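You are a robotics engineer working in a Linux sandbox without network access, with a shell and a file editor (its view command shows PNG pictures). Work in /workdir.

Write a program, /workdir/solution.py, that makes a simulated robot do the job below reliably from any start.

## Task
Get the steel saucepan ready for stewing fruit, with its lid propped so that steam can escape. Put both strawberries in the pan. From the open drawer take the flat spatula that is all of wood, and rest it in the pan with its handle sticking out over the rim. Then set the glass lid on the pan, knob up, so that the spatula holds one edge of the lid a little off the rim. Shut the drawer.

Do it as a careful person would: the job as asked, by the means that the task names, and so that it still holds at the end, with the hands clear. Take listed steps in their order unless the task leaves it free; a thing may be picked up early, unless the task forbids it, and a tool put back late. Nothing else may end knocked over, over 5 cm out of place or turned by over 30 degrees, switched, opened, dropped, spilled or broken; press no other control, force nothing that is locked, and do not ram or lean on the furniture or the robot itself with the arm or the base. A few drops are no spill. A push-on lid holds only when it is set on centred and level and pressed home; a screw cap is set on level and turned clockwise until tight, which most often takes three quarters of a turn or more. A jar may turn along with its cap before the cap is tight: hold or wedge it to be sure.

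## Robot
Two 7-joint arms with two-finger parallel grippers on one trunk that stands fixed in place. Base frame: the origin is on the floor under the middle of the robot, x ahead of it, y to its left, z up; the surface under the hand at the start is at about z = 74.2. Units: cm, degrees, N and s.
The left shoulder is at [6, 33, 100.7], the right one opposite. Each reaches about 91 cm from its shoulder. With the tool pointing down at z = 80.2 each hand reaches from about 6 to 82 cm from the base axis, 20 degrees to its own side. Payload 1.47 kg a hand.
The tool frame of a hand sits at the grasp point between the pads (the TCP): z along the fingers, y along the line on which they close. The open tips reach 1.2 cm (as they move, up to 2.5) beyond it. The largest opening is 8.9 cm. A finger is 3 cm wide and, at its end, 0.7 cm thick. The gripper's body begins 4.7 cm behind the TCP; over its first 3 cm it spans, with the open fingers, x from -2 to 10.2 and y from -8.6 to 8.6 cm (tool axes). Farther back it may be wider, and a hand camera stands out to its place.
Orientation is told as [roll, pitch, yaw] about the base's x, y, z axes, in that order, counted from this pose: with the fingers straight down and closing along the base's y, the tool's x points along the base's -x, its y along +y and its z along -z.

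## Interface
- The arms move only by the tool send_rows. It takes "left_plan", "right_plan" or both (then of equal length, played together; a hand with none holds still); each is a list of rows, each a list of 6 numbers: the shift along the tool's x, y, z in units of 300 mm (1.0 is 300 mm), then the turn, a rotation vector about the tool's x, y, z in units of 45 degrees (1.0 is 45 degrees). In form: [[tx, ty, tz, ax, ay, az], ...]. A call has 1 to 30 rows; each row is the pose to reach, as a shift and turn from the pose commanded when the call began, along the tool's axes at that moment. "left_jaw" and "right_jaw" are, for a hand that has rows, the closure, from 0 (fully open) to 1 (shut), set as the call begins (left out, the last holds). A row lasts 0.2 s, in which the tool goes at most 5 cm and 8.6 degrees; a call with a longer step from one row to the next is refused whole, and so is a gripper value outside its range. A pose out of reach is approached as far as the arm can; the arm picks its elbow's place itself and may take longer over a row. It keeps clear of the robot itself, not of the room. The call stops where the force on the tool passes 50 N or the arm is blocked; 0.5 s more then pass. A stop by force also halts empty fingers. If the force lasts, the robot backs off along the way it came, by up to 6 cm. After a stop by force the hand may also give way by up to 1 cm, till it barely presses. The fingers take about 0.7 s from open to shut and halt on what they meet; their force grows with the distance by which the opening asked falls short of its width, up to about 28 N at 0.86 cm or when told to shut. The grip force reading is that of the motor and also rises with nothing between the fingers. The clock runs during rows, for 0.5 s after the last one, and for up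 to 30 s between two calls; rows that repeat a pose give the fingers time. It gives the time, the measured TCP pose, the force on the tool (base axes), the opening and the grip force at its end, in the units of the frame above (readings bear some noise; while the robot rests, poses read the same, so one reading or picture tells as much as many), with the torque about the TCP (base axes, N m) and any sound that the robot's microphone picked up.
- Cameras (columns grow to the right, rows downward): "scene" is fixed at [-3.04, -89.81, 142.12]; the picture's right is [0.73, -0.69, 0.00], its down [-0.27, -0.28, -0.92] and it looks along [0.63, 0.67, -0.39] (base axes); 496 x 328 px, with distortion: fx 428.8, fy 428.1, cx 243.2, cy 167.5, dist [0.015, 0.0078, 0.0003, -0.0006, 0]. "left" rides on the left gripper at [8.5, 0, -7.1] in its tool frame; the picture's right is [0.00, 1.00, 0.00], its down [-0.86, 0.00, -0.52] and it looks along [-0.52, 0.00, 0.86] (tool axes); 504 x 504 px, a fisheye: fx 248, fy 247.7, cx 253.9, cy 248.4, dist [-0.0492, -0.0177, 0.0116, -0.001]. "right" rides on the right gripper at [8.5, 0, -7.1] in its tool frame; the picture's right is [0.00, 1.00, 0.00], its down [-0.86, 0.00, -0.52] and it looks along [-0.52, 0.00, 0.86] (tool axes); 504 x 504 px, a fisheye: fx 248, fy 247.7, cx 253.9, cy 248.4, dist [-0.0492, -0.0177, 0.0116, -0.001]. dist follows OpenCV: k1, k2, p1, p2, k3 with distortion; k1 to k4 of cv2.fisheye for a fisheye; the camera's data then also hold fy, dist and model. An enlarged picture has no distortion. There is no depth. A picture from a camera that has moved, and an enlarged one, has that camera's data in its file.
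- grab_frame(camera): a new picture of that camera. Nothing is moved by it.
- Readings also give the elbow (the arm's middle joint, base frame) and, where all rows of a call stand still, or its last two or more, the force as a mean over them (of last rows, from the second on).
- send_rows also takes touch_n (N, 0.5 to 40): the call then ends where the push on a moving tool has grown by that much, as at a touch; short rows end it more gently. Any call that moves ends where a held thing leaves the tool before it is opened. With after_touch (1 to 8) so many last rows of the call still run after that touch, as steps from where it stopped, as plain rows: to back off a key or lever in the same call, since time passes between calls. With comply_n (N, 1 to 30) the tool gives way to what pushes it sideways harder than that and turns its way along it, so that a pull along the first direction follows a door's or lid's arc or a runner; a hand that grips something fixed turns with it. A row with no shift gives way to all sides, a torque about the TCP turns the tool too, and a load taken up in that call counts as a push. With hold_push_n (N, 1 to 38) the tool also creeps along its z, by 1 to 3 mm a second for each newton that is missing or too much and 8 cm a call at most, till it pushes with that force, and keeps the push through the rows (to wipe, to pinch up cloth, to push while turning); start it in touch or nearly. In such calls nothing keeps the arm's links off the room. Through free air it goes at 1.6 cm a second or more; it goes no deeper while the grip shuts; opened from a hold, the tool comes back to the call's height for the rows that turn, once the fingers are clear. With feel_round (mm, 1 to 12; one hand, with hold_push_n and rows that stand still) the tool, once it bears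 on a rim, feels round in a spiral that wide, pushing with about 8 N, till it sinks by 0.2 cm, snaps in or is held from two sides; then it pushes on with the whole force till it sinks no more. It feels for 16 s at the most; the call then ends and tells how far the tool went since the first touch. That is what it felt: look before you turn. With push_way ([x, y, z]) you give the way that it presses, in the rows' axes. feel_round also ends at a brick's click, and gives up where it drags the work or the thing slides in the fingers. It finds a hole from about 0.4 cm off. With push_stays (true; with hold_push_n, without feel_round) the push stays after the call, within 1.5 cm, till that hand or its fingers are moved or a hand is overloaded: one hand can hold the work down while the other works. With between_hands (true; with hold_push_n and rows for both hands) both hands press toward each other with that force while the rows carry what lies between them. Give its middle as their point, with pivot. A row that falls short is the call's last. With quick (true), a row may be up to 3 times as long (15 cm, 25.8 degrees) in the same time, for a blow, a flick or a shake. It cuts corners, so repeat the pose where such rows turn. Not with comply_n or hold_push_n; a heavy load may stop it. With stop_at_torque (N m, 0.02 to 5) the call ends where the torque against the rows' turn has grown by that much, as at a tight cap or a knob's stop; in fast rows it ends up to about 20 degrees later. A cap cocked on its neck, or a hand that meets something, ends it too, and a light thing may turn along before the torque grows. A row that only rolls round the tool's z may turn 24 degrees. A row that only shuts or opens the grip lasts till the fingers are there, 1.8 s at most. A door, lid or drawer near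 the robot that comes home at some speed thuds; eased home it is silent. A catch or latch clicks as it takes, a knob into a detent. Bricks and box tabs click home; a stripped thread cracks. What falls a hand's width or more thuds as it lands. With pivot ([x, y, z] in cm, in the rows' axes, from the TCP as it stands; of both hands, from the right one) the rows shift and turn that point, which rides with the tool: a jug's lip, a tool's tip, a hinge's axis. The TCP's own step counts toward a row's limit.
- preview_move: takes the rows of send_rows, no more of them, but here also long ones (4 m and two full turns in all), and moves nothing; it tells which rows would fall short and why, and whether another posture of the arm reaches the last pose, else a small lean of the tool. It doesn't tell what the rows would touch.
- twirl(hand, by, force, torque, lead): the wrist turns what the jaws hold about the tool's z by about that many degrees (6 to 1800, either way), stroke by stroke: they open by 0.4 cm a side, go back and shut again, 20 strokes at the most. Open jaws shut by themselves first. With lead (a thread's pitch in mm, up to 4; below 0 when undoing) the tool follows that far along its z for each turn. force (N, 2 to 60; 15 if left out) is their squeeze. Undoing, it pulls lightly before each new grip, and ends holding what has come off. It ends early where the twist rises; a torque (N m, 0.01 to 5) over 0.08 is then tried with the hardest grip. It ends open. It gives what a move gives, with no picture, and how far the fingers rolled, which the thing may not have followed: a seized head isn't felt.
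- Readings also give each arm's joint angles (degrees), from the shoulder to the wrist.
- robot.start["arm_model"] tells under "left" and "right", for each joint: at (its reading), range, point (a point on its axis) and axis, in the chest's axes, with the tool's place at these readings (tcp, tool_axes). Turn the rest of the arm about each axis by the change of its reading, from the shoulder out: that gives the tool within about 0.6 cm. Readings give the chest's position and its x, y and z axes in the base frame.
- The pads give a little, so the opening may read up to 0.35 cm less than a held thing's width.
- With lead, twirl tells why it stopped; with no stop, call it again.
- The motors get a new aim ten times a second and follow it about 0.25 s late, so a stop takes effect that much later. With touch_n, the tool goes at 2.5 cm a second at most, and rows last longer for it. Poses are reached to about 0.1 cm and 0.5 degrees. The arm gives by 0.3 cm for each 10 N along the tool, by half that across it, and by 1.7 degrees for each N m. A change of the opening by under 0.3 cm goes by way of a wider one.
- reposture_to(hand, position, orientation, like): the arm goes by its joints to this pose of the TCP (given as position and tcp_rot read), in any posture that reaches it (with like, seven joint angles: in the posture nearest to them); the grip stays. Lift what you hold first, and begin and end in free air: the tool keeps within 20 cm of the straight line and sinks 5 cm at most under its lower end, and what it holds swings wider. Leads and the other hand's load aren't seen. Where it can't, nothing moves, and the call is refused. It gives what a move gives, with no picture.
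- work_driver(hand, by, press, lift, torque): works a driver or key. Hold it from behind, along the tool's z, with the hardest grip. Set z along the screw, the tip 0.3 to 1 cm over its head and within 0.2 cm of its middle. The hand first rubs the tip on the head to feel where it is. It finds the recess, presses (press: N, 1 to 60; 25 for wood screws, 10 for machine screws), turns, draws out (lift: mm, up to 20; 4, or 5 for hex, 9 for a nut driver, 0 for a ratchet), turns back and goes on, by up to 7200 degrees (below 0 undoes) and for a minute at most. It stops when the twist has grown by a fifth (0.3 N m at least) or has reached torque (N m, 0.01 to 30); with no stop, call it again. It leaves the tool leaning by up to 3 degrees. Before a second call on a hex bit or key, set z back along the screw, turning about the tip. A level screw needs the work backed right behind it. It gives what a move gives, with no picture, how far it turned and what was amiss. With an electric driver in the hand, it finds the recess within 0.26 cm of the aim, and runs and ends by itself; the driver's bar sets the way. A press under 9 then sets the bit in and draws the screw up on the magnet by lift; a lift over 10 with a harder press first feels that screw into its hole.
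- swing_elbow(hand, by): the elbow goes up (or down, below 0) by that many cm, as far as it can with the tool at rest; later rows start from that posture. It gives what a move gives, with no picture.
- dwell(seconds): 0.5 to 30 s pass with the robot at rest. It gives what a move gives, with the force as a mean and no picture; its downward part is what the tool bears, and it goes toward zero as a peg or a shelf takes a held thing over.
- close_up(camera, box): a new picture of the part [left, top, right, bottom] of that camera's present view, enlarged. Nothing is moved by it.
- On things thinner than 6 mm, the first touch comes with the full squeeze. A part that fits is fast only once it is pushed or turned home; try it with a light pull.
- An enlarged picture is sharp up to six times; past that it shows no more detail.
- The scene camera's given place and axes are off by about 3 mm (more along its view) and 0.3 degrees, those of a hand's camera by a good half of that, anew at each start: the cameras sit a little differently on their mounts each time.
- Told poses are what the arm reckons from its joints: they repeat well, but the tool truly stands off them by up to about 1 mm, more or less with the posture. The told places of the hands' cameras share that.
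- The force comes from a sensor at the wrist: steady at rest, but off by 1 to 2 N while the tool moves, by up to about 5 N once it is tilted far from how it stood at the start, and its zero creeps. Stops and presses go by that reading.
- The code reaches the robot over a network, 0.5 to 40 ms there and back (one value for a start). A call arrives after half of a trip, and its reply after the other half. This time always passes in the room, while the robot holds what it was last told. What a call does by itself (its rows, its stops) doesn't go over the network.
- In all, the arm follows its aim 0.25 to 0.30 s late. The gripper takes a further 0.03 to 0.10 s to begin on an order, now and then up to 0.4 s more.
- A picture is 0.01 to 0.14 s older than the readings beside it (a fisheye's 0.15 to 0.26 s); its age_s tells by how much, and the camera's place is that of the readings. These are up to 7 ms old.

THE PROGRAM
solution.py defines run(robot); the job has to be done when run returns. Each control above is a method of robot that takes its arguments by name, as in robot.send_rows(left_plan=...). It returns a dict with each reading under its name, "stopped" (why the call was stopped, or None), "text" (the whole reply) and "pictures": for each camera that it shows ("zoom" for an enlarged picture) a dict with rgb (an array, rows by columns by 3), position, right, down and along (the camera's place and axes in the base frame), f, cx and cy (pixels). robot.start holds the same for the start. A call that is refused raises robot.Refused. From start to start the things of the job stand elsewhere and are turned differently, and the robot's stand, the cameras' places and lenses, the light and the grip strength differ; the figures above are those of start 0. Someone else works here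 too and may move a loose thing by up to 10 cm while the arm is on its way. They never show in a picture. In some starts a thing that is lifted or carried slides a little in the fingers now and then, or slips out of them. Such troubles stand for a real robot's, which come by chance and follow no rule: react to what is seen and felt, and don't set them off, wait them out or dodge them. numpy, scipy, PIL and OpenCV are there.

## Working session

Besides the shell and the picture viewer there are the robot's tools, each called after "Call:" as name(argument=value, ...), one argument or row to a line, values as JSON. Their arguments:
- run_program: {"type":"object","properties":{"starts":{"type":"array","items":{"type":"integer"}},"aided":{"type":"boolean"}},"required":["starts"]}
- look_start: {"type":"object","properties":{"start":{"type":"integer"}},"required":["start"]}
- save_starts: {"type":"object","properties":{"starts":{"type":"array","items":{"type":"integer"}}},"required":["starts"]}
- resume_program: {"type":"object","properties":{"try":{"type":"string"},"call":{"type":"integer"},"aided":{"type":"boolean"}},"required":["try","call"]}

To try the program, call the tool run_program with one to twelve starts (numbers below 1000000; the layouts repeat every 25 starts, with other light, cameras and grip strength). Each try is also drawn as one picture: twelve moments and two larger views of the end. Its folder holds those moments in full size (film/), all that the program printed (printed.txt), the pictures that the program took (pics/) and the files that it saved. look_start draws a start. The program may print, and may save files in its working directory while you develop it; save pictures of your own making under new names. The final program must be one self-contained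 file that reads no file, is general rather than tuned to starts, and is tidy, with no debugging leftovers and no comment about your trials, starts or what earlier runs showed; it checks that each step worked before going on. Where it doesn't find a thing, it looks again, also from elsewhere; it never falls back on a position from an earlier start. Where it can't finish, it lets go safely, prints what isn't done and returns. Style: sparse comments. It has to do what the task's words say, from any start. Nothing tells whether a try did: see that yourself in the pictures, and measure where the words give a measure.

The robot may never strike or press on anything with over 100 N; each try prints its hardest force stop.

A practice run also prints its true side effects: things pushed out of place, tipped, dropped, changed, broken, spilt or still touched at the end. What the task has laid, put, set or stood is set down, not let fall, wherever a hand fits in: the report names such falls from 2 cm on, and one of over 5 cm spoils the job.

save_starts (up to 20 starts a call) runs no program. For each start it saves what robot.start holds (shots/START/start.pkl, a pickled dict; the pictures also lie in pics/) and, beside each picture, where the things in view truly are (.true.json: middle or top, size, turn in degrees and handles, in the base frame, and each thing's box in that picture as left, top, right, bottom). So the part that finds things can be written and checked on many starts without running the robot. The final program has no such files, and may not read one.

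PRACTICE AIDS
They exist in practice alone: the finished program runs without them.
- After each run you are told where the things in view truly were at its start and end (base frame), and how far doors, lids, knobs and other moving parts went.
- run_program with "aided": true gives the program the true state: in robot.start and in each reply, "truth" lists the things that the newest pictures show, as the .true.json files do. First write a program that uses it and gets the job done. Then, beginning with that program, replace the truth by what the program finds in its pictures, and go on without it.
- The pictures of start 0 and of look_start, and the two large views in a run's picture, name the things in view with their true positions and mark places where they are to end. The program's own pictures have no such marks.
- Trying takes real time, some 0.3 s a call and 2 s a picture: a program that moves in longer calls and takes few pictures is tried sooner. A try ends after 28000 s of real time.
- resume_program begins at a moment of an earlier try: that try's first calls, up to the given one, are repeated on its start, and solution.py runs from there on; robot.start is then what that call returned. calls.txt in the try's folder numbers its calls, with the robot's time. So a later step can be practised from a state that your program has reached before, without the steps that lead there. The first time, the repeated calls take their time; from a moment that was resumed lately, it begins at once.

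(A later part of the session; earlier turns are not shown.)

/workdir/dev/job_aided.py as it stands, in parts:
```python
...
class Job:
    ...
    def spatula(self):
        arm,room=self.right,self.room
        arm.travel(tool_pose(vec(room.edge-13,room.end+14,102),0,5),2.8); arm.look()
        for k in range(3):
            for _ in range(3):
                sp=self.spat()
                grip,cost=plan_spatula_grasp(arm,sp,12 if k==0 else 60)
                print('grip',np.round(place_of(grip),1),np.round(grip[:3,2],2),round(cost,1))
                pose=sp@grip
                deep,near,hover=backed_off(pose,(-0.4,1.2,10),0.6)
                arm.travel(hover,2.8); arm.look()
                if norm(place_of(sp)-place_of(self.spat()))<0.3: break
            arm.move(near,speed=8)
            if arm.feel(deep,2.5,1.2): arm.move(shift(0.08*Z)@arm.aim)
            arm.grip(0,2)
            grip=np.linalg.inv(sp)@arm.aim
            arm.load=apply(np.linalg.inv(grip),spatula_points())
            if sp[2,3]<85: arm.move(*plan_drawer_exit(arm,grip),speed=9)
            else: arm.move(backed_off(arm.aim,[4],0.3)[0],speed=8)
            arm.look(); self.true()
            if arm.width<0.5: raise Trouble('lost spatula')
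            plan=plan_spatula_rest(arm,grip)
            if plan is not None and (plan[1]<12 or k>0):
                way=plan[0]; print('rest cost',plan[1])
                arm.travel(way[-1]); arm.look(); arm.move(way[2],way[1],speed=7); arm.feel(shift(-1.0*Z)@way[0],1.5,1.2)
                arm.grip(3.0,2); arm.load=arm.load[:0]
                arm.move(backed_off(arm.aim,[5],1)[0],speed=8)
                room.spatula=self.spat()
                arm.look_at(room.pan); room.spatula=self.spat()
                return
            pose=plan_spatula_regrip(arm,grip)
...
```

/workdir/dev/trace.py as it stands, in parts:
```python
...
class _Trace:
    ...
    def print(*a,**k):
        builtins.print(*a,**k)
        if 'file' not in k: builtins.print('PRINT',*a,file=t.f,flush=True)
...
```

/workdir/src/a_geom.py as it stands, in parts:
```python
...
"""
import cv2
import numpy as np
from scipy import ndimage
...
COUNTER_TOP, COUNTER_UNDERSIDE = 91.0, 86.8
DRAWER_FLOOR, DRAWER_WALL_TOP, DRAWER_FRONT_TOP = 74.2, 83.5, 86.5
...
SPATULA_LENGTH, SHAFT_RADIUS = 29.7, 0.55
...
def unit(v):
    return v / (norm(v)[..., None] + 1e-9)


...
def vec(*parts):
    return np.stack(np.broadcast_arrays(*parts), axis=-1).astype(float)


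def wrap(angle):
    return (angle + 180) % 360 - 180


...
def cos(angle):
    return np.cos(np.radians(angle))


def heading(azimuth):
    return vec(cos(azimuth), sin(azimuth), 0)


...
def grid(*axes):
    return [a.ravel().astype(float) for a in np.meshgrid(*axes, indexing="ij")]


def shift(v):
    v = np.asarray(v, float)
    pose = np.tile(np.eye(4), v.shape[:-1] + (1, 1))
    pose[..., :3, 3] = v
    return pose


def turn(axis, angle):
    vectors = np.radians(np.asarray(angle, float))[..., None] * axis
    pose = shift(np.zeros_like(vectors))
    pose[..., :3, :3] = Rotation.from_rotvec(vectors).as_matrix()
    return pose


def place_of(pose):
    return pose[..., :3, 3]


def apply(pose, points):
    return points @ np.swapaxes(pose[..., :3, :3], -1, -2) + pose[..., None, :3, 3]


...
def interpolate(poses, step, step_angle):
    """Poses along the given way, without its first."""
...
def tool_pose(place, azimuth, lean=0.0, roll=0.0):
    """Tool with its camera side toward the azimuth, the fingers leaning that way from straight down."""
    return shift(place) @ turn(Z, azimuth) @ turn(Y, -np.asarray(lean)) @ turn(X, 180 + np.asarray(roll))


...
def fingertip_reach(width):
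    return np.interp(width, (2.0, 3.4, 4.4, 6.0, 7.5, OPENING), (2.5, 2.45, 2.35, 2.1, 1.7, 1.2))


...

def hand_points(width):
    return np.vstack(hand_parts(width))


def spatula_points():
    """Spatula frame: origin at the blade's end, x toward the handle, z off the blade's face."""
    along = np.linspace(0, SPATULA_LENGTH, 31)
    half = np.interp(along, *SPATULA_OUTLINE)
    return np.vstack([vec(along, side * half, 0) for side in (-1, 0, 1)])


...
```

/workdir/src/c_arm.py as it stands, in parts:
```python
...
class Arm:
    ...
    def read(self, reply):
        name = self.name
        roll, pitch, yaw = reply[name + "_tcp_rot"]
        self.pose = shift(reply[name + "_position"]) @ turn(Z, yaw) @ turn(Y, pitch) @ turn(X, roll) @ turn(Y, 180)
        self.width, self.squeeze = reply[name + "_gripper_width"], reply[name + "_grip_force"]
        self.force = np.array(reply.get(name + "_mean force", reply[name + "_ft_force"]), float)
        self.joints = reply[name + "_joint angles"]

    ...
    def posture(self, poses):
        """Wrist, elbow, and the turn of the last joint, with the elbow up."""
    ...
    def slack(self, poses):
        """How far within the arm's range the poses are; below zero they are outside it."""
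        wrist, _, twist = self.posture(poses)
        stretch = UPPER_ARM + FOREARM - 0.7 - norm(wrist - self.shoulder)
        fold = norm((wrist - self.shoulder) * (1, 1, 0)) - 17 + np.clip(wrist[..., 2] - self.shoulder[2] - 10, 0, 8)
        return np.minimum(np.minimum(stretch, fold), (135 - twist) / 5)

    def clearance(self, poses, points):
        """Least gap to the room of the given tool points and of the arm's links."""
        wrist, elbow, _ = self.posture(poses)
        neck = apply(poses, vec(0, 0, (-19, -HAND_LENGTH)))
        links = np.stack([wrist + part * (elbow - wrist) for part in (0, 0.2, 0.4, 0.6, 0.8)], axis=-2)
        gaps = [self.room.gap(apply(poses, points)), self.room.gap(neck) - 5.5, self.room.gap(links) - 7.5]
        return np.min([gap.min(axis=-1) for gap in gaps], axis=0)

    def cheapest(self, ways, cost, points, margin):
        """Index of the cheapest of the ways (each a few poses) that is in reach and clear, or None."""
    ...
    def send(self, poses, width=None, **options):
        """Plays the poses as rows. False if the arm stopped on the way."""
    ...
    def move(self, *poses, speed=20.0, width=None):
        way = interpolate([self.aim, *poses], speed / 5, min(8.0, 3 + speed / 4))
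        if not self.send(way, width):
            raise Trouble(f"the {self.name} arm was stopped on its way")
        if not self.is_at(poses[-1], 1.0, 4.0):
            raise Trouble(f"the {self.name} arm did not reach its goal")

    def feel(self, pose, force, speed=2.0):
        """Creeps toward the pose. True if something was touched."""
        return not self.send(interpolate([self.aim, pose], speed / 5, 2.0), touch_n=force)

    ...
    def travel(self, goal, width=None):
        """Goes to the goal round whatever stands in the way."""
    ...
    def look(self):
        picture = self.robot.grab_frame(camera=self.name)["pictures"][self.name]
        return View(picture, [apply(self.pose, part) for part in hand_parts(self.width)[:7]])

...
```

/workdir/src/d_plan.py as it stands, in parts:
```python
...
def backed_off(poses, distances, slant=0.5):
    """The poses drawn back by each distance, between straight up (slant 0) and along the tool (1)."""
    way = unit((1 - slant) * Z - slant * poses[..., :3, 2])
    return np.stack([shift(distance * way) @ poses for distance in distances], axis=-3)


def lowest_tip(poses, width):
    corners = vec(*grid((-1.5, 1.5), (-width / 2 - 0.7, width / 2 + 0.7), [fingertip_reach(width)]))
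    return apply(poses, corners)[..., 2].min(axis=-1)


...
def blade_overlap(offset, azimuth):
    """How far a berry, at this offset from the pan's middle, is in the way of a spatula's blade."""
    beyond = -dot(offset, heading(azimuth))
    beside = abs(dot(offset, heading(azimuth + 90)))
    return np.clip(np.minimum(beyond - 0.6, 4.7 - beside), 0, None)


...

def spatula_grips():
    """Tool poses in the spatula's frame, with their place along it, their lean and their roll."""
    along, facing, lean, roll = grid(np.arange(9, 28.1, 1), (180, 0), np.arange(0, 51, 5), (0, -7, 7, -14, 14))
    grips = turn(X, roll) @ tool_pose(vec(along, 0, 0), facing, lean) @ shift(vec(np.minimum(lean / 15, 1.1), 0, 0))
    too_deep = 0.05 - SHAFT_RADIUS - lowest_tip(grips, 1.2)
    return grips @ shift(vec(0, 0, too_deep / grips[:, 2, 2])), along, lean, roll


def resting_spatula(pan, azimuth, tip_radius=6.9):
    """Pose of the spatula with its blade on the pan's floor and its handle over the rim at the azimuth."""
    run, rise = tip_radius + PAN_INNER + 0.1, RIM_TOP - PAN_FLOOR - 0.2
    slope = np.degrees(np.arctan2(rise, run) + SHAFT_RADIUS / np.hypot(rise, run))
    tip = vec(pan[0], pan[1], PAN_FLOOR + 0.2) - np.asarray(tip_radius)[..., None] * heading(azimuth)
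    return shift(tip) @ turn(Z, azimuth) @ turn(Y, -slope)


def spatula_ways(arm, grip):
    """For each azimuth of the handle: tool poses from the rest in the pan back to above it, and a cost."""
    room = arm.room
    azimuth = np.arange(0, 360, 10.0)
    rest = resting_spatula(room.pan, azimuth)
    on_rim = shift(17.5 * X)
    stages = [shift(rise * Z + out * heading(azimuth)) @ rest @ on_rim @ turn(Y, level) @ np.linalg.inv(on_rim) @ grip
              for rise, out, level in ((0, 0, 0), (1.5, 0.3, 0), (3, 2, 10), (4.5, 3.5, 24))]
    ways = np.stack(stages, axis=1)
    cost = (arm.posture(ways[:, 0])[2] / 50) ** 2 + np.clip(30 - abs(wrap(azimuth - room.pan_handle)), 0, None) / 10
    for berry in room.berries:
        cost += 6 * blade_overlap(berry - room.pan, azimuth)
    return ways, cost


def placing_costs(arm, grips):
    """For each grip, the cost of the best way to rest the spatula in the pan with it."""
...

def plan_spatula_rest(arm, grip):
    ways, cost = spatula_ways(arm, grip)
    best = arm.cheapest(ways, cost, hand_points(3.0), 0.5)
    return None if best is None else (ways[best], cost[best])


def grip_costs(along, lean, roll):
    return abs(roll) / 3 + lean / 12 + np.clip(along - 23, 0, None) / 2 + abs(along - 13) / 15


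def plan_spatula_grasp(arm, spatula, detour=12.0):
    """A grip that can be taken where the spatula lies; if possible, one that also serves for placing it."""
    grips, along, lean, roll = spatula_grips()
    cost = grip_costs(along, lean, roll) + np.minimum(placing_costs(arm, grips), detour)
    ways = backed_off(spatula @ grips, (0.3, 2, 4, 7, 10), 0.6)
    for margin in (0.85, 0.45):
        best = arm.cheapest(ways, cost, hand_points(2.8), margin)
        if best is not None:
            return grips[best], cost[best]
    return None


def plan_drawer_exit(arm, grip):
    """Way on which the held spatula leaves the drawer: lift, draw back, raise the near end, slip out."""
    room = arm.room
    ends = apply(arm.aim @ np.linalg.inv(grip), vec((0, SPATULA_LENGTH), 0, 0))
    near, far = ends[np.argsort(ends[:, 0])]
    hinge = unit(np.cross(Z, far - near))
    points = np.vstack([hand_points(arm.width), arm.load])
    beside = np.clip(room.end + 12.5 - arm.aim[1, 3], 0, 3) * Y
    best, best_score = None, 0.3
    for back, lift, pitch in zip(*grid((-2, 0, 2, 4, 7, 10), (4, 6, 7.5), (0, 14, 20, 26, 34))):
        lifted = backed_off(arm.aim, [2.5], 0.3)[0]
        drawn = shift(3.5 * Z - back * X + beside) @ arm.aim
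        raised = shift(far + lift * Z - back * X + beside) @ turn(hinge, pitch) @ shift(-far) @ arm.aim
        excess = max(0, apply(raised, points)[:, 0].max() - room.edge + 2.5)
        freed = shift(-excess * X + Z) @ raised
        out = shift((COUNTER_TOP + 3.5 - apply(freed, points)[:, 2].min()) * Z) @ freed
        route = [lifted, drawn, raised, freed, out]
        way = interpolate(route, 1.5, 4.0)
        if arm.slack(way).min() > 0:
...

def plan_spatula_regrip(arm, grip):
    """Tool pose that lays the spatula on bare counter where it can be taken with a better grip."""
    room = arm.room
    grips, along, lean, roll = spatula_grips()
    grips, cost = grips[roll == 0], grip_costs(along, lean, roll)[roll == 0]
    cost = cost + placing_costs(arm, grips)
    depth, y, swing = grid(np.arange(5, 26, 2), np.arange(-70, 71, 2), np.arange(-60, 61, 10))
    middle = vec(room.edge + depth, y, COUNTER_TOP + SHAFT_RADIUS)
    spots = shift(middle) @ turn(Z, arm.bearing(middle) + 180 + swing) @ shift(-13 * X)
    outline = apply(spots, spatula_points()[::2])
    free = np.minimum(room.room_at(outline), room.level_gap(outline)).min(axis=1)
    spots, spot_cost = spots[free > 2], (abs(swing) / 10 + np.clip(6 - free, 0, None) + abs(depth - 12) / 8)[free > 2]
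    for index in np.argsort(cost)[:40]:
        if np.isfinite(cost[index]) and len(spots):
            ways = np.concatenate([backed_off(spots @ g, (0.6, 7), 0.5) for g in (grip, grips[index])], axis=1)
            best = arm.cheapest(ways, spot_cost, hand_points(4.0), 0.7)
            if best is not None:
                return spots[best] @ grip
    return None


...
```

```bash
            arm.travel(shift(4*Z)@pose); arm.move(shift(1.2*Z)@pose,speed=8); arm.feel(shift(-0.6*Z)@pose,2,1.2)
            arm.grip(2.8,2); arm.load=arm.load[:0]
            arm.move(backed_off(arm.aim,[7],0.5)[0],speed=10); arm.look()
    def put_lid(self):
        arm,room=self.right,self.room
        for _ in range(3):
            lid=self.lid(); room.lid=None
            target=propped_lid(room.pan,azimuth_of(apply(room.spatula,17.5*X[None])[0]-room.pan))
            grip=plan_lid_grasp(arm,lid,target); room.lid=lid
            near,hover=backed_off(lid@grip,(1.2,7),0.7)
            arm.travel(hover,6.5); arm.look()
            if norm(place_of(lid)-place_of(self.lid()))<0.3: break
        arm.move(near,speed=8); arm.feel(lid@grip,3); arm.grip(0,2); room.lid=None
        arm.load=apply(np.linalg.inv(grip),lid_points())
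        arm.move(shift(3*Z)@arm.aim,speed=6); arm.grip(0,3); arm.look()
        way=plan_lid_rest(arm,grip,target)
        arm.travel(way[-1]); arm.look(); self.left.look(); arm.move(way[1],speed=6); arm.feel(shift(-1.5*Z)@way[0],2.5,1.2)
        arm.grip(0,3)
        arm.grip(6.0,2); arm.load=arm.load[:0]
        arm.move(backed_off(arm.aim,[6],0.8)[0],speed=8); room.lid=target
        arm.look_at(room.pan)
        sc=self.robot.start['pictures']['scene']; d=room.pan+8*Z-sc['position']
        u=sc['cx']+sc['f']*(d@sc['right'])/(d@sc['along']); v=sc['cy']+sc['f']*(d@sc['down'])/(d@sc['along']); h=20*sc['f']/(d@sc['along'])
        self.box=[int(u-h),int(v-h*.66),int(u+h),int(v+h*.66)]
    def drawer(self):
        arm,room=self.right,self.room
        self.true()
        y=room.end+36
        def at(x,lean): return tool_pose(vec(x,y,DRAWER_FRONT_TOP-3.5),0,lean)@shift(-2.5*Z)
        shut=room.edge+FRONT_SETBACK
        start=at(room.front-3.5,15)
        arm.travel(shift(8*Z)@start,0.5); arm.move(start,speed=8)
        arm.feel(at(room.front+1,15),6)
        arm.move(at(shut-12,50),at(shut-3,55),speed=6)
        arm.feel(at(shut+1,55),10,1.2)
        arm.move(shift(-6*X+3*Z)@arm.aim,speed=8)
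        arm.move(tool_pose(vec(room.edge-14,room.end+14,104),0,5)); arm.look()
        self.true(); arm.park()
        self.robot.close_up(camera='scene',box=self.box)

def run(robot):
    j=Job(robot); j.survey()
    j.berry('strawberry3.4','strawberry3.2'); j.berry('strawberry3.2','strawberry3.4'); j.left.park()
    j.spatula(); j.put_lid(); j.drawer()
E
cd /workdir; cat src/a_geom.py src/c_arm.py src/d_plan.py dev/job_aided.py dev/trace.py > solution.py
cat > dev/fake.py <<'E'
import sys; sys.path.insert(0,'/workdir'); sys.path.insert(0,'/workdir/dev')
from solution import *
from common import load
import time
class R: pass
for s in range(25):
    d,th=load(s); r=R(); r.start=d; r.truth=th
    j=Job(r); T=j.true(); room=j.room; room.lid=j.lid(); t0=time.time(); out=[]
    placed=[]
    for k,o in (('strawberry3.4','strawberry3.2'),('strawberry3.2','strawberry3.4')):
        room.berries=placed or [np.array(T[o]['centre'])]
        b=vec(*T[k]['centre'][:2],92.55); g=plan_berry_grasp(j.left,b,T[k]['yaw'])
        if g is None: out.append('NOGRASP'); continue
        pose,w=g; held=(np.linalg.inv(pose)@np.append(b,1))[:3]
        rel=plan_berry_release(j.left,held,3.9,j.right.bearing(room.pan)+180)
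        if rel is None: out.append('NOREL'); continue
        p=apply(rel[0][0],held[None])[0]; p[2]=92.95; placed=placed+[p]
        out.append('b lean%.0f mis%.0f fall%.1f @%s'%(np.degrees(np.arccos(-pose[2,2])),abs(wrap(2*(azimuth_of(pose[:3,0])-T[k]['yaw']))/2),rel[1],np.round((p-room.pan)[:2])))
    room.berries=placed
    g=plan_spatula_grasp(j.right,j.spat())
    if g is None: out.append('NOSP')
    else:
        grip,c=g; a=j.right; a.aim=j.spat()@grip; a.width=1.1; a.load=apply(np.linalg.inv(grip),spatula_points())
        e=plan_drawer_exit(a,grip); rest=plan_spatula_rest(a,grip)
        out.append('sp s%.0f %s c%.0f exit%d'%(grip[0,3],np.round(grip[:2,2],2),c,e is not None))
        if rest is None:
            p=plan_spatula_regrip(a,grip)
            if p is None: out.append('NOREGRIP')
            else:
                sp=p@np.linalg.inv(grip); grip,c=plan_spatula_grasp(a,sp,60); rest=plan_spatula_rest(a,grip)
                out.append('re %s s%.0f %.2f c%.0f'%(np.round(p[:2,3]),grip[0,3],grip[0,2],c))
        if rest is not None:
            room.spatula=rest[0][0]@np.linalg.inv(grip); az=azimuth_of(room.spatula[:3,0]); out.append('az%.0f'%az)
            lid=room.lid; room.lid=None; g=plan_lid_grasp(a,lid,propped_lid(room.pan,az))
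            out.append('NOLID' if g is None else 'lid%.0f'%np.degrees(np.arccos(-g[2,2])))
    print(s,' | '.join(out),'%.1fs'%(time.time()-t0))
E
python3 dev/fake.py
```

```text
0 b lean10 mis3 fall0.0 @[ 1. -1.] | b lean10 mis4 fall0.0 @[ 4. -3.] | sp s19 [0. 0.] c12 exit0 | re [ 51. -30.] s12 0.42 c2 3.2s
1 b lean10 mis6 fall0.0 @[-1.  0.] | b lean10 mis4 fall0.0 @[ 2. -2.] | sp s23 [-0.17  0.  ] c3 exit1 | az-140 | lid15 1.8s
2 b lean10 mis6 fall0.0 @[-1.  0.] | b lean25 mis27 fall0.0 @[ 2. -2.] | sp s24 [-0.34  0.11] c6 exit1 | az-110 | lid25 2.0s
3 b lean10 mis6 fall0.0 @[-1.  0.] | b lean15 mis20 fall0.0 @[ 2. -2.] | sp s23 [-0.42  0.  ] c3 exit1 | az-140 | lid30 2.3s
4 b lean10 mis3 fall0.0 @[-1.  0.] | b lean10 mis7 fall0.0 @[ 2. -2.] | sp s23 [-0.42  0.22] c9 exit1 | az-120 | lid35 2.3s
5 b lean10 mis7 fall0.0 @[ 1. -0.] | b lean10 mis11 fall0.0 @[ 3. -4.] | sp s20 [-0.5   0.11] c17 exit1 | re [ 55. -33.] s23 -0.77 c5 | az-140 | lid50 3.1s
6 b lean10 mis1 fall0.0 @[ 4. -2.] | b lean30 mis37 fall1.8 @[0. 0.] | sp s23 [0. 0.] c13 exit1 | re [ 55. -30.] s24 -0.77 c6 | az-120 | lid45 4.5s
7 b lean20 mis13 fall0.0 @[-1.  0.] | b lean15 mis7 fall0.0 @[ 2. -2.] | sp s23 [-0.42  0.11] c5 exit1 | az-130 | lid30 2.0s
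8 b lean10 mis5 fall0.0 @[-1.  0.] | b lean10 mis3 fall0.0 @[ 2. -2.] | sp s20 [0.   0.12] c15 exit1 | re [ 47. -56.] s23 -0.77 c5 | az-140 | lid55 3.4s
9 b lean10 mis6 fall4.1 @[0. 0.] | b lean10 mis6 fall4.1 @[0. 0.] | sp s23 [0. 0.] c13 exit1 | re [ 65. -53.] s23 -0.71 c4 | az-160 | lid50 4.8s
10 b lean10 mis13 fall0.0 @[-1.  0.] | b lean10 mis6 fall0.0 @[ 2. -2.] | sp s23 [0. 0.] c13 exit1 | re [ 54. -44.] s23 -0.77 c5 | az-140 | lid55 3.4s
11 b lean10 mis4 fall0.0 @[ 1. -0.] | b lean10 mis5 fall0.0 @[ 4. -3.] | sp s23 [0. 0.] c13 exit1 | re [ 48. -13.] s10 0.57 c3 3.3s
12 b lean10 mis1 fall0.0 @[-1.  0.] | b lean40 mis50 fall0.0 @[ 2. -2.] | sp s27 [-0.5   0.11] c20 exit1 | re [ 61. -60.] s24 -0.77 c5 | az-140 | lid55 4.5s
13 NOREL | NOREL | sp s17 [-0.17  0.24] c18 exit0 | re [65.  1.] s24 -0.77 c6 | az-140 | lid50 4.2s
14 b lean20 mis15 fall0.0 @[ 1. -2.] | b lean15 mis8 fall1.0 @[ 1. -5.] | sp s9 [ 0.09 -0.  ] c1 exit1 | az20 | lid10 3.2s
15 b lean10 mis7 fall0.0 @[-2.  0.] | b lean20 mis9 fall0.0 @[ 2. -1.] | NOSP 1.9s
16 b lean15 mis12 fall3.0 @[0. 0.] | b lean15 mis24 fall4.1 @[-4.  2.] | sp s28 [-0.09  0.12] c18 exit1 | re [57.  7.] s24 -0.77 c5 | az-160 | lid55 6.1s
17 b lean10 mis1 fall0.0 @[ 1. -1.] | b lean10 mis2 fall0.0 @[ 3. -4.] | sp s22 [0. 0.] c1 exit1 | az-160 | lid10 2.5s
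18 b lean10 mis4 fall0.0 @[ 3. -4.] | b lean35 mis14 fall0.5 @[-1.  1.] | sp s23 [0. 0.] c1 exit1 | az-160 | lid15 2.7s
19 b lean10 mis1 fall0.0 @[-1.  0.] | b lean20 mis23 fall0.0 @[ 2. -2.] | sp s23 [0. 0.] c13 exit1 | re [ 54. -31.] s23 -0.71 c4 | az-140 | lid45 3.4s
20 b lean10 mis5 fall0.0 @[-1.  1.] | b lean10 mis3 fall0.0 @[ 1. -3.] | sp s23 [-0.17  0.  ] c3 exit1 | az-150 | lid20 1.7s
21 b lean30 mis12 fall4.1 @[0. 0.] | b lean30 mis8 fall4.1 @[-1.  1.] | sp s19 [0. 0.] c12 exit0 | re [ 64. -61.] s24 -0.64 c4 | az-150 | lid40 4.1s
22 b lean10 mis2 fall0.0 @[-1.  0.] | b lean20 mis19 fall0.0 @[ 2. -2.] | sp s23 [-0.26  0.  ] c5 exit1 | az-140 | lid25 2.0s
23 b lean10 mis8 fall0.0 @[ 3. -3.] | b lean35 mis24 fall1.4 @[0. 0.] | sp s9 [ 0.26 -0.23] c6 exit1 | re [ 68. -58.] s23 -0.50 c3 | az-140 | lid30 4.7s
24 b lean10 mis3 fall0.0 @[ 1. -0.] | b lean25 mis27 fall0.0 @[ 4. -3.] | sp s25 [-0.09  0.12] c17 exit1 | re [ 52. -40.] s24 -0.77 c6 | az-120 | lid50 3.6s
```

```bash
cd /workdir && python3 - <<'E'
import re
s=open('src/d_plan.py').read()
a=s.index('def spatula_grips'); b=s.index('def resting_spatula')
s=s[:a]+'''def spatula_grips():
    """Tool poses in the spatula's frame, and how much each is to be avoided."""
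    along, facing, lean = grid((9, 11, 13, 15, 17, 19, 21, 22.5, 24, 25.5, 27, 28), (180, 0), np.arange(0, 51, 5))
    grips = tool_pose(vec(along, 0, 0), facing, lean) @ shift(vec(np.minimum(lean / 15, 1.1), 0, 0))
    too_deep = 0.05 - SHAFT_RADIUS - lowest_tip(grips, 1.2)
    cost = lean / 12 + np.clip(along - 24, 0, None) / 3 + abs(along - 13) / 15
    return grips @ shift(vec(0, 0, -too_deep / cos(lean))), cost


'''+s[b:]
a=s.index('def spatula_ways'); b=s.index('def plan_spatula_regrip')
s=s[:a]+'''def plan_spatula_rest(arm, grip):
    """Tool poses from the spatula's rest in the pan back to above it, and their cost."""
    room = arm.room
    azimuth = np.arange(0, 360, 10.0)
    rest = resting_spatula(room.pan, azimuth)
    on_rim = shift(17.5 * X)
    stages = [shift(rise * Z + out * heading(azimuth)) @ rest @ on_rim @ turn(Y, level) @ np.linalg.inv(on_rim) @ grip
              for rise, out, level in ((0, 0, 0), (1.5, 0.3, 0), (3, 2, 10), (4.5, 3.5, 24))]
    ways = np.stack(stages, axis=1)
    cost = (arm.posture(ways[:, 0])[2] / 50) ** 2 + np.clip(30 - abs(wrap(azimuth - room.pan_handle)), 0, None) / 10
    for berry in room.berries:
        cost += 6 * blade_overlap(berry - room.pan, azimuth)
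    best = arm.cheapest(ways, cost, hand_points(3.0), 0.7)
    if best is None:
        return None, np.inf
    return ways[best], cost[best] + 2 * max(0, 2.5 - arm.slack(ways[best]).min())


def plan_drawer_exit(arm, start, grip):
    """Way on which the held spatula leaves the drawer: lift, draw back, raise the near end, slip out."""
    room = arm.room
    ends = apply(start @ np.linalg.inv(grip), vec((0, SPATULA_LENGTH), 0, 0))
    near, far = ends[np.argsort(ends[:, 0])]
    hinge = unit(np.cross(Z, far - near))
    points = np.vstack([hand_points(1.2)[::2], apply(np.linalg.inv(grip), spatula_points())])
    beside = np.clip(room.end + 13 - start[1, 3], 0, 3) * Y
    best, best_score = None, 0
    for back, lift, pitch in zip(*grid((-1.5, 0, 2, 4, 7, 10), (6, 7.5), (0, 14, 20, 28))):
        lifted = shift(2.5 * Z) @ start
        drawn = shift(3.5 * Z - back * X + beside) @ start
        raised = shift(far + lift * Z - back * X + beside) @ turn(hinge, pitch) @ shift(-far) @ start
        excess = max(0, apply(raised, points)[:, 0].max() - room.edge + 2.5)
        freed = shift(-excess * X + Z) @ raised
        out = shift((COUNTER_TOP + 3.5 - apply(freed, points)[:, 2].min()) * Z) @ freed
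        route = [lifted, drawn, raised, freed, out]
        way = interpolate(route, 1.5, 4.0)
        if arm.slack(way).min() > 0:
            gaps = np.minimum(arm.clearance(way, points), 2.5)
            score = gaps.min() + 0.5 * gaps.mean() - pitch / 200
            if gaps.min() > 0.7 and score > best_score:
                best, best_score = route, score
    return best


def plan_spatula_grasp(arm, spatula):
    """A grip that can be taken where the spatula lies; if possible, one that also serves for resting it."""
    in_drawer = spatula[2, 3] < DRAWER_WALL_TOP
    grips, cost = spatula_grips()
    ways = backed_off(spatula @ grips, (0.3, 2, 4, 7, 10), 0.6)
    usable = (arm.slack(ways) > 0).all(axis=1)
    usable[usable] = usable.any() and (arm.clearance(ways[usable], hand_points(2.6)) > 0.7).all(axis=1)
    grips, cost = grips[usable], cost[usable]
    cost += [min(plan_spatula_rest(arm, grip)[1], 9 if in_drawer else 90) for grip in grips]
    if in_drawer:
        cost += 30 * np.clip(abs(grips[:, 0, 2]) - 0.3, 0, None)
        cost += np.clip(apply(spatula @ grips, hand_points(1.2))[..., 0].max(axis=1) - arm.room.edge + 4, 0, None) / 2
    for grip in grips[np.argsort(cost)[:8]]:
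        if not in_drawer or plan_drawer_exit(arm, spatula @ grip, grip):
            return grip
    return None


def plan_spatula_slide(arm, spatula):
    """Pose with the shut fingertips on the shaft, and the shift that makes room round it for a grip."""
    room = arm.room
    along, azimuth = grid(np.arange(9, 28.6, 0.5), (90, 75, 60, 45))
    spot = apply(spatula, vec(along, 0, SHAFT_RADIUS))
    poses = tool_pose(spot + fingertip_reach(0) * Z, azimuth)
    cost = abs(spot[:, 0] - room.edge + 12) + (90 - azimuth) / 10
    best = arm.cheapest(backed_off(poses, (0, 4, 8, 12)), cost, hand_points(0.5), 0.7)
    if best is None:
        return None
    ends = apply(spatula, vec((0, SPATULA_LENGTH), 0, 0))
    outward = np.clip(ends[:, 0].min() - room.front - 7, 0, 7)
    return poses[best], vec(-outward, np.clip(room.end + 13.2 - spot[best, 1], 0, 6), 0)


'''+s[b:]
s=s.replace('''    grips, along, lean, roll = spatula_grips()
    grips, cost = grips[roll == 0], grip_costs(along, lean, roll)[roll == 0]
    cost = cost + placing_costs(arm, grips)
''','''    grips, cost = spatula_grips()
    cost += [plan_spatula_rest(arm, better)[1] for better in grips]
''')
open('src/d_plan.py','w').write(s)
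s=open('src/a_geom.py').read()
s=s.replace("import cv2\n","from functools import lru_cache\n\nimport cv2\n").replace("def hand_points(width)","@lru_cache(maxsize=None)\ndef hand_points(width)")
open('src/a_geom.py','w').write(s)
s=open('dev/job_aided.py').read()
s=s.replace('''                grip,cost=plan_spatula_grasp(arm,sp,12 if k==0 else 60)
                print('grip',np.round(place_of(grip),1),np.round(grip[:3,2],2),round(cost,1))
''','''                grip=plan_spatula_grasp(arm,sp)
                if grip is None:
                    pose,by=plan_spatula_slide(arm,sp); print('slide',by)
                    arm.travel(shift(12*Z)@pose,0.3); arm.look(); arm.move(shift(1.2*Z)@pose,speed=10)
                    arm.feel(shift(-0.8*Z)@pose,2.5,1.5)
                    arm.send([arm.aim]*4+list(interpolate([arm.aim,shift(by)@arm.aim],0.4,2)),hold_push_n=5)
                    arm.aim=arm.pose
                    arm.move(shift(12*Z)@arm.aim,speed=10)
                    arm.travel(tool_pose(vec(room.edge-13,room.end+14,102),0,5),2.8); arm.look()
                    continue
                print('grip',np.round(place_of(grip),1),np.round(grip[:3,2],2))
''').replace('plan_drawer_exit(arm,grip)','plan_drawer_exit(arm,arm.aim,grip)').replace('if plan is not None and (plan[1]<12 or k>0)','if plan[0] is not None and (plan[1]<10 or k>0)').replace('hover,2.8','hover,2.6')
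open('dev/job_aided.py','w').write(s)
E
cat src/a_geom.py src/c_arm.py src/d_plan.py dev/job_aided.py dev/trace.py > solution.py; python3 -c "import solution"
```

```text
(no output)
```

Call:
run_program(
  starts=[17,15],
  aided=true,
)

```text
start 17: the program ran to its end; ended at 178 s after 133 calls; force stops 0; side effects: none; picture: runs/006_start17/film.png
truly, at the start (base frame, cm): strawberry middle [56.4, 12.3, 92.6], turned -171.0 degrees; saucepan middle [68.7, -10.7, 95.9], turned 23.0 degrees; strawberry middle [64.9, 43.0, 92.3], turned 34.0 degrees; wooden spatula middle [47.3, -24.1, 74.8], turned -10.0 degrees; centre top drawer middle [45.7, 4.3, 76.5], slid to 30.0 (shut 0.0, open 46.0); saucepan lid middle [70.5, -51.5, 93.9], turned 106.0 degrees
truly, at the end (base frame, cm): strawberry middle [62.8, -15.2, 92.6], turned 139.0 degrees; saucepan middle [68.7, -10.7, 95.9], turned 23.0 degrees; strawberry middle [61.6, -19.5, 92.8], turned -83.0 degrees; wooden spatula middle [57.3, -17.5, 99.0], turned 41.0 degrees; centre top drawer middle [75.7, 4.3, 76.5], slid to -0.0 (shut 0.0, open 46.0); saucepan lid middle [61.4, -13.8, 103.3], turned 140.0 degrees
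truly, parts that move: centre top drawer slides from 0 (shut) to 460 (open) mm: 300 at the start, -0 to 300 on the way, -0 at the end; portable cooktop heat dial turns from 210 (shut) to 0 (open) degrees: 210 at the start, 210 to 210 on the way, 210 at the end; blender speed dial turns from 0 (shut) to 120 (open) degrees: 0 at the start, 0 to 0 on the way, 0 at the end; toaster cancel button slides from 0 (shut) to 2 (open) mm: -0 at the start, -0 to -0 on the way, -0 at the end; toaster browning dial turns from 0 (shut) to 250 (open) degrees: 100 at the start, 100 to 100 on the way, 100 at the end; toaster lever slides from 0 (shut) to 76 (open) mm: -0 at the start, -0 to -0 on the way, -0 at the end; wide top drawer slides from 0 (shut) to 460 (open) mm: 0 at the start, 0 to 0 on the way, 0 at the end; middle drawer slides from 0 (shut) to 460 (open) mm: 0 at the start, 0 to 0 on the way, 0 at the end
fall 0.0
fall 0.5
grip [24. -0.  2.] [ 0.  0. -1.]
rest cost 0.365437649048475

start 15: the program crashed; ended at 45 s after 32 calls; force stops 0; side effects: strawberry broken; picture: runs/006_start15/film.png
truly, at the start (base frame, cm): strawberry middle [64.4, 59.8, 92.6], turned -118.0 degrees; saucepan middle [67.7, 21.1, 95.9], turned -79.0 degrees; strawberry middle [78.3, 47.3, 92.3], turned -152.0 degrees; wooden spatula middle [44.7, -21.3, 74.8], turned -174.0 degrees; centre top drawer middle [45.7, 9.3, 76.5], slid to 30.0 (shut 0.0, open 46.0); saucepan lid middle [68.5, -22.3, 93.9], turned -154.0 degrees
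truly, at the end (base frame, cm): strawberry middle [65.2, 59.5, 92.3], turned -80.0 degrees; saucepan middle [67.7, 21.1, 95.9], turned -79.0 degrees; strawberry middle [78.3, 47.3, 92.3], turned -152.0 degrees; wooden spatula middle [44.7, -21.3, 74.8], turned -174.0 degrees; centre top drawer middle [45.7, 9.3, 76.5], slid to 30.0 (shut 0.0, open 46.0); saucepan lid middle [68.5, -22.3, 93.9], turned -154.0 degrees; cereal bowl middle [92.0, 45.2, 94.4], turned -90.0 degrees; turner middle [49.0, 40.0, 75.2], turned 0.0 degrees; kitchen scale middle [97.0, 68.0, 91.9], turned -90.0 degrees; left top drawer middle [75.4, 88.2, 76.6], slid to 0.0 (shut 0.0, open 46.0); whisk middle [49.0, 30.0, 76.9], turned 0.0 degrees
truly, parts that move: centre top drawer slides from 0 (shut) to 460 (open) mm: 300 at the start, 300 to 300 on the way, 300 at the end; kitchen scale tare button slides from 0 (shut) to 2 (open) mm: -0 at the start, -0 to -0 on the way, -0 at the end; left top drawer slides from 0 (shut) to 460 (open) mm: 0 at the start, 0 to 0 on the way, 0 at the end
Traceback (most recent call last):
  File "solution.py", line 807, in run
    try: _run(t)
         ~~~~^^^
  File "solution.py", line 760, in run
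    j.berry('strawberry3.4','strawberry3.2'); j.berry('strawberry3.2','strawberry3.4'); j.left.park()
    ~~~~~~~^^^^^^^^^^^^^^^^^^^^^^^^^^^^^^^^^
  File "solution.py", line 667, in berry
    arm.move(backed_off(arm.aim,[4],0.8)[0],speed=8)
    ~~~~~~~~^^^^^^^^^^^^^^^^^^^^^^^^^^^^^^^^^^^^^^^^
  File "solution.py", line 341, in move
    raise Trouble(f"the {self.name} arm was stopped on its way")
<run_path>.Trouble: the left arm was stopped on its way
```

```bash
cd /workdir; tail -22 runs/006_start15/trace.txt | cut -c1-260;  grep -n -E "grip|TRUE straw" runs/006_start17/trace.txt | cut -d' ' -f1-2,11-17 | head -36 | tr '\n' ';'; sed -n '/PRINT grip/,$p' runs/006_start17/trace.txt | cut -c1-190 | grep -v grab_frame
```

```text
12 _run_module_as_main/_run_code/survey/look grab_frame left
13 t22 _run_module_as_main/_run_code/survey/move l [53.91, 43.98, 119.89] [0.1, 22.0, -180.0] F [0.1, 0.0, -0.2] w 0.57 0.1 j [26, -14, -34, 98, -5, 71, -8]
14 _run_module_as_main/_run_code/survey/look grab_frame left
16 t25 _run_module_as_main/_run_code/berry/travel/move l [63.68, 58.79, 100.9] [0.2, 10.0, -125.3] F [0.1, -0.1, -0.2] w 5.55 0.0 j [9, 30, -43, 79, 17, 68, 21]
17 _run_module_as_main/_run_code/berry/look grab_frame left
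18 t27 _run_module_as_main/_run_code/berry/move l [64.13, 59.53, 95.13] [0.1, 10.0, -125.2] F [0.3, 0.0, 0.3] w 5.55 0.0 j [8, 33, -41, 84, 19, 60, 19]
19 t28 _run_module_as_main/_run_code/berry/feel l [64.35, 59.65, 93.89] [0.1, 10.0, -125.2] F [0.0, 0.0, 0.0] w 5.55 0.1 j [8, 34, -41, 85, 20, 59, 19]
20 _run_module_as_main/_run_code/berry/look grab_frame left
21 t30 _run_module_as_main/_run_code/berry/grip l [64.35, 59.66, 93.9] [0.1, 10.0, -125.2] F [-0.1, 0.2, 0.0] w 4.17 0.2 j [8, 34, -41, 85, 20, 59, 19]
22 t31 _run_module_as_main/_run_code/berry/grip l [64.35, 59.66, 93.9] [0.1, 10.0, -125.2] F [0.0, 0.1, 0.1] w 4.08 0.1 j [8, 34, -41, 85, 20, 59, 19]
23 t32 _run_module_as_main/_run_code/berry/grip l [64.35, 59.66, 93.9] [0.1, 10.0, -125.3] F [-0.1, 0.1, 0.0] w 3.87 0.0 j [8, 34, -41, 85, 20, 59, 19]
24 t34 _run_module_as_main/_run_code/berry/grip l [64.35, 59.66, 93.9] [0.1, 10.0, -125.2] F [-0.1, 0.3, 0.1] w 3.72 0.2 j [8, 34, -41, 85, 20, 59, 19]
25 t35 _run_module_as_main/_run_code/berry/grip l [64.35, 59.66, 93.9] [0.1, 10.0, -125.2] F [0.0, 0.3, 0.0] w 3.63 0.0 j [8, 34, -41, 85, 20, 59, 19]
26 t36 _run_module_as_main/_run_code/berry/grip l [64.35, 59.66, 93.9] [0.1, 10.0, -125.2] F [0.0, 0.3, 0.0] w 3.45 0.0 j [8, 34, -41, 85, 20, 59, 19]
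27 t38 _run_module_as_main/_run_code/berry/grip l [64.35, 59.66, 93.9] [0.1, 10.0, -125.2] F [0.0, 0.3, 0.1] w 3.33 0.4 j [8, 34, -41, 85, 20, 59, 19]
28 t39 _run_module_as_main/_run_code/berry/grip l [64.34, 59.65, 93.91] [0.1, 10.0, -125.3] F [0.0, 0.4, 0.0] w 3.21 1.0 j [8, 34, -41, 85, 20, 59, 19] stopped in row 1 (left hand): the held thing left the tool; the commanded pose is now the measured one
29 t41 _run_module_as_main/_run_code/berry/grip l [64.34, 59.65, 93.92] [0.1, 10.0, -125.3] F [0.0, 0.3, -0.1] w 3.09 1.7 j [8, 34, -41, 85, 20, 59, 19] stopped in row 1 (left hand): the held thing left the tool; the commanded pose is now the measured one
30 t43 _run_module_as_main/_run_code/berry/grip l [64.34, 59.65, 93.93] [0.1, 10.0, -125.3] F [-0.1, 0.4, 0.1] w 3.03 2.3 j [8, 34, -41, 85, 20, 59, 19]
31 t44 _run_module_as_main/_run_code/berry/grip l [64.34, 59.64, 93.94] [0.1, 10.0, -125.3] F [0.1, 0.3, 0.0] w 3.0 7.0 j [8, 34, -41, 85, 20, 59, 19]
32 t45 _run_module_as_main/_run_code/berry/move l [63.98, 59.27, 97.49] [0.1, 10.1, -125.2] F [-0.1, -0.2, 0.4] w 2.85 0.0 j [8, 32, -42, 82, 18, 63, 20] stopped in row 3 (left hand): the held thing left the tool; the commanded pose is now the measured one
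        TRUE strawberry3.4 [65.2, 59.5, 92.3] -80.0 76
cpu 0.56285585
2:  [56.4, 12.3, 92.6] -171.0 0;4:  [64.9, 43.0, 92.3] 34.0 21;25:21 t28 F [-0.3, 0.5, 0.1] w 4.19 0.0;26:22 t30 F [-0.2, 0.3, 0.3] w 4.12 0.1;27:23 t31 F [-0.3, 0.2, 0.3] w 3.96 0.0;28:24 t33 F [-0.3, 0.2, 0.3] w 3.76 0.1;29:25 t34 F [-0.6, 0.2, 0.2] w 3.64 0.0;30:26 t35 F [-0.3, 0.3, 0.5] w 3.4 0.0;31:27 t37 F [-0.1, 0.1, 0.2] w 3.37 0.5;32:28 t38 F [-0.3, 0.1, 0.0] w 3.28 1.2;33:29 t39 F [-0.3, 0.0, 0.3] w 3.2 4.0;34:30 t40 F [-0.3, 0.0, 0.3] w 3.2 4.1;36:  [55.8, 12.2, 96.5] -171.0 0;38:  [51.7, -5.9, 111.9] 141.0 28;42:  [60.9, -13.8, 103.9] 141.0 10;45:  [61.7, -14.4, 94.4] 141.0 10;47:  [61.8, -14.5, 93.2] 141.0 7;48:40 t50 F [-0.2, -0.1, 0.1] w 3.96 0.1;49:  [62.8, -15.2, 92.6] 139.0 36;58:51 t62 F [0.0, 0.0, -0.1] w 4.25 0.0;59:52 t64 F [0.2, 0.1, -0.1] w 4.03 0.0;60:53 t65 F [0.0, 0.0, 0.0] w 3.96 0.1;61:54 t67 F [0.1, 0.1, -0.1] w 3.8 0.0;62:55 t68 F [0.1, 0.1, -0.1] w 3.64 0.2;63:56 t69 F [0.3, 0.2, -0.1] w 3.44 0.1;64:57 t71 F [0.2, 0.0, 0.0] w 3.31 0.2;65:58 t72 F [0.2, 0.0, 0.1] w 3.24 1.2;66:59 t74 F [0.2, 0.1, 0.0] w 3.11 1.4;67:60 t76 F [0.3, 0.2, 0.0] w 3.04 2.5;68:61 t78 F [0.3, 0.4, 0.0] w 3.04 2.9;69:62 t78 F [0.2, 0.3, 0.1] w 3.01 4.9;71:  [64.4, 42.7, 96.3] 35.0 21;73:  [51.9, -6.2, 111.5] -37.0 47;77:  [61.3, -17.4, 103.6] -82.0 40;80:  [61.5, -18.8, 94.6] -82.0 39;82:  [61.5, -19.0, 93.2] -82.0 39;PRINT grip [24. -0.  2.] [ 0.  0. -1.]
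83 t105 _run_module_as_main/_run_code/spatula/travel/move r [38.38, -22.65, 86.82] [0.2, 0.2, 170.1] F [0.2, -0.3, -0.1] w 2.56 0.1 j [27, -16, -9, 151, -4, 44, 31]
85 t108 _run_module_as_main/_run_code/spatula/move r [38.47, -22.52, 77.95] [0.2, 0.3, 170.1] F [-0.2, -0.4, -0.3] w 2.56 0.1 j [27, -1, -10, 155, -1, 25, 28]
86 t109 _run_module_as_main/_run_code/spatula/feel r [38.47, -22.51, 76.73] [0.2, 0.3, 170.2] F [-0.3, -0.3, -0.1] w 2.56 0.0 j [27, 1, -9, 155, 0, 22, 28] stopped in row 7 (right hand): the
87 t110 _run_module_as_main/_run_code/spatula/move r [38.46, -22.52, 76.85] [0.2, 0.3, 170.1] F [0.0, -0.3, -0.4] w 2.56 0.1 j [27, 1, -9, 155, 0, 23, 28]
88 t112 _run_module_as_main/_run_code/spatula/grip r [38.46, -22.52, 76.84] [0.2, 0.3, 170.1] F [-0.1, -0.5, -0.4] w 1.28 21.0 j [27, 1, -9, 155, 0, 23, 28]
89 t117 _run_module_as_main/_run_code/spatula/move r [28.78, -22.21, 104.64] [0.2, -19.9, 170.1] F [-0.2, -0.2, -0.4] w 1.28 20.9 j [28, -30, -8, 130, 5, 96, 30]
        TRUE wooden spatula5.7 [36.4, -23.5, 99.6] -10.0 20
PRINT rest cost 0.365437649048475
92 t121 _run_module_as_main/_run_code/spatula/travel/move r [47.59, -25.39, 108.03] [0.0, -7.0, -139.8] F [-0.4, 0.0, 0.0] w 1.28 20.6 j [30, -5, -16, 103, -4, 88, -26]
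        TRUE wooden spatula5.7 [54.2, -19.8, 104.8] 40.0 7
94 t123 _run_module_as_main/_run_code/spatula/move r [51.37, -22.23, 107.31] [-0.3, -30.8, -139.7] F [-0.1, -0.1, -0.4] w 1.28 20.5 j [32, 25, -18, 66, -5, 116, -28]
        TRUE wooden spatula5.7 [56.4, -17.9, 100.9] 40.0 31
95 t125 _run_module_as_main/_run_code/spatula/feel r [51.46, -22.18, 105.83] [-0.4, -30.8, -139.6] F [-0.1, 0.0, -0.2] w 1.28 20.7 j [32, 25, -18, 69, -5, 114, -27] stopped in row 8 (right h
        TRUE wooden spatula5.7 [56.5, -17.8, 99.4] 40.0 31
96 t126 _run_module_as_main/_run_code/spatula/grip r [51.46, -22.18, 105.83] [-0.4, -30.8, -139.6] F [-0.3, 0.0, -0.1] w 3.04 0.0 j [32, 25, -18, 69, -5, 114, -27]
        TRUE wooden spatula5.7 [57.3, -17.5, 99.0] 41.0 32
97 t128 _run_module_as_main/_run_code/spatula/move r [53.46, -20.47, 110.12] [-0.4, -31.1, -139.7] F [0.0, -0.2, -0.3] w 3.04 0.1 j [28, 38, -17, 40, -3, 129, -30]
99 t130 _run_module_as_main/_run_code/spatula/look_at/travel/move r [48.76, -18.08, 113.02] [0.5, 37.8, -160.8] F [0.1, -0.3, -0.1] w 3.04 0.1 j [31, -32, -10, 135, -11, 39, 8]
102 t134 _run_module_as_main/_run_code/put_lid/travel/move r [69.53, -51.19, 104.18] [0.4, 10.0, 164.1] F [-0.4, -0.1, -0.4] w 6.52 0.0 j [5, 34, -34, 65, 19, 75, -9]
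104 t136 _run_module_as_main/_run_code/put_lid/move r [70.22, -51.48, 98.22] [0.3, 10.0, 164.1] F [-0.3, -0.1, -0.1] w 6.52 0.1 j [7, 36, -35, 72, 22, 67, -11]
105 t137 _run_module_as_main/_run_code/put_lid/feel r [70.24, -51.5, 97.04] [0.3, 10.0, 164.2] F [-0.3, -0.3, -0.4] w 6.52 0.0 j [7, 36, -35, 74, 22, 65, -11]
106 t138 _run_module_as_main/_run_code/put_lid/grip r [70.31, -51.57, 97.09] [0.3, 10.0, 164.2] F [0.5, -0.2, -0.2] w 4.09 20.8 j [7, 36, -35, 73, 22, 65, -12]
107 t140 _run_module_as_main/_run_code/put_lid/move r [70.28, -51.54, 100.03] [0.3, 9.9, 164.1] F [-0.1, -0.2, -3.3] w 4.09 20.9 j [6, 36, -35, 69, 22, 70, -11]
        TRUE saucepan lid18.0 [70.5, -51.6, 96.9] 106.0 0
108 t141 _run_module_as_main/_run_code/put_lid/grip r [70.31, -51.5, 100.05] [0.3, 9.9, 164.2] F [-0.3, -0.6, -3.2] w 4.09 20.3 j [6, 36, -35, 69, 22, 70, -11]
111 t145 _run_module_as_main/_run_code/put_lid/travel/move r [61.33, -13.6, 111.3] [3.0, 3.5, -160.7] F [-0.1, -0.4, -3.2] w 4.09 21.1 j [37, 23, -24, 65, 6, 89, -3]
        TRUE saucepan lid18.0 [61.3, -13.8, 108.2] 141.0 7
114 t147 _run_module_as_main/_run_code/put_lid/move r [61.28, -13.7, 108.29] [3.0, 3.5, -160.8] F [-0.3, -0.1, -2.9] w 4.09 21.2 j [38, 21, -23, 73, 5, 83, -3]
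        TRUE saucepan lid18.0 [61.2, -13.9, 105.1] 141.0 7
115 t149 _run_module_as_main/_run_code/put_lid/feel r [61.36, -13.65, 106.5] [2.9, 3.5, -160.8] F [0.0, 0.0, -2.2] w 4.09 20.2 j [38, 20, -23, 76, 5, 80, -3] stopped in row 11 (right hand): 
        TRUE saucepan lid18.0 [61.4, -13.8, 103.3] 141.0 5
116 t150 _run_module_as_main/_run_code/put_lid/grip r [61.29, -13.69, 106.5] [3.0, 3.5, -160.8] F [0.2, 0.6, -1.8] w 4.09 21.4 j [38, 20, -23, 76, 5, 80, -3]
117 t152 _run_module_as_main/_run_code/put_lid/grip r [61.29, -13.7, 106.5] [3.0, 3.5, -160.8] F [-0.4, -0.1, 0.0] w 5.96 0.0 j [38, 20, -23, 76, 5, 80, -3]
118 t153 _run_module_as_main/_run_code/put_lid/move r [60.94, -13.56, 112.44] [3.0, 3.5, -160.7] F [-0.3, -0.2, -0.1] w 5.96 0.1 j [36, 22, -23, 63, 6, 91, -3]
120 t155 _run_module_as_main/_run_code/put_lid/look_at/travel/move r [48.66, -18.19, 113.07] [0.4, 37.9, -160.4] F [0.3, 0.1, -0.4] w 5.96 0.0 j [39, -33, -16, 135, -17, 40, 12]
123 t158 _run_module_as_main/_run_code/drawer/travel/move r [20.9, 1.11, 93.33] [0.0, 15.1, -179.8] F [-0.4, -0.5, 0.1] w 0.43 0.1 j [44, -22, 27, 144, -5, 50, 73]
124 t159 _run_module_as_main/_run_code/drawer/move r [20.95, 1.11, 85.38] [0.2, 14.9, -179.8] F [-0.4, 0.0, 0.1] w 0.43 0.0 j [39, -12, 32, 150, -13, 35, 82]
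125 t162 _run_module_as_main/_run_code/drawer/feel r [25.46, 1.09, 85.38] [0.1, 14.8, -179.8] F [-1.7, 0.3, -0.2] w 0.4 0.1 j [35, -8, 29, 148, -16, 34, 78]
        TRUE centre top drawer [48.5, 4.3, 76.5] None None
126 t168 _run_module_as_main/_run_code/drawer/move r [49.99, 1.18, 84.35] [0.2, 54.9, -179.8] F [-0.4, -0.2, -0.3] w 0.43 0.0 j [24, 19, 24, 128, -105, 44, 135] heard: click
        TRUE centre top drawer [75.7, 4.3, 76.5] None None
127 t171 _run_module_as_main/_run_code/drawer/feel r [51.81, 1.15, 84.32] [0.2, 54.9, -179.9] F [-1.1, -0.5, -0.6] w 0.43 0.1 j [25, 20, 21, 125, -105, 42, 134] stopped in row 12 (right hand
128 t173 _run_module_as_main/_run_code/drawer/move r [45.85, 1.13, 87.31] [0.2, 54.9, -179.8] F [-0.5, 0.0, -0.2] w 0.43 0.0 j [28, 10, 24, 134, -97, 44, 133]
129 t176 _run_module_as_main/_run_code/drawer/move r [39.12, -20.87, 104.08] [-0.2, 5.4, -179.7] F [-0.4, -0.7, 0.1] w 0.43 0.1 j [36, -29, -11, 133, -8, 71, 27]
132 t178 _run_module_as_main/_run_code/drawer/park/travel/move r [40.09, -46.05, 118.06] [-0.1, 9.9, 160.0] F [-0.5, -0.2, -0.3] w 0.43 0.0 j [22, -31, -28, 108, -17, 90, 15]
133 _run_module_as_main/_run_code/drawer close_up scene
cpu 3.633959749
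```

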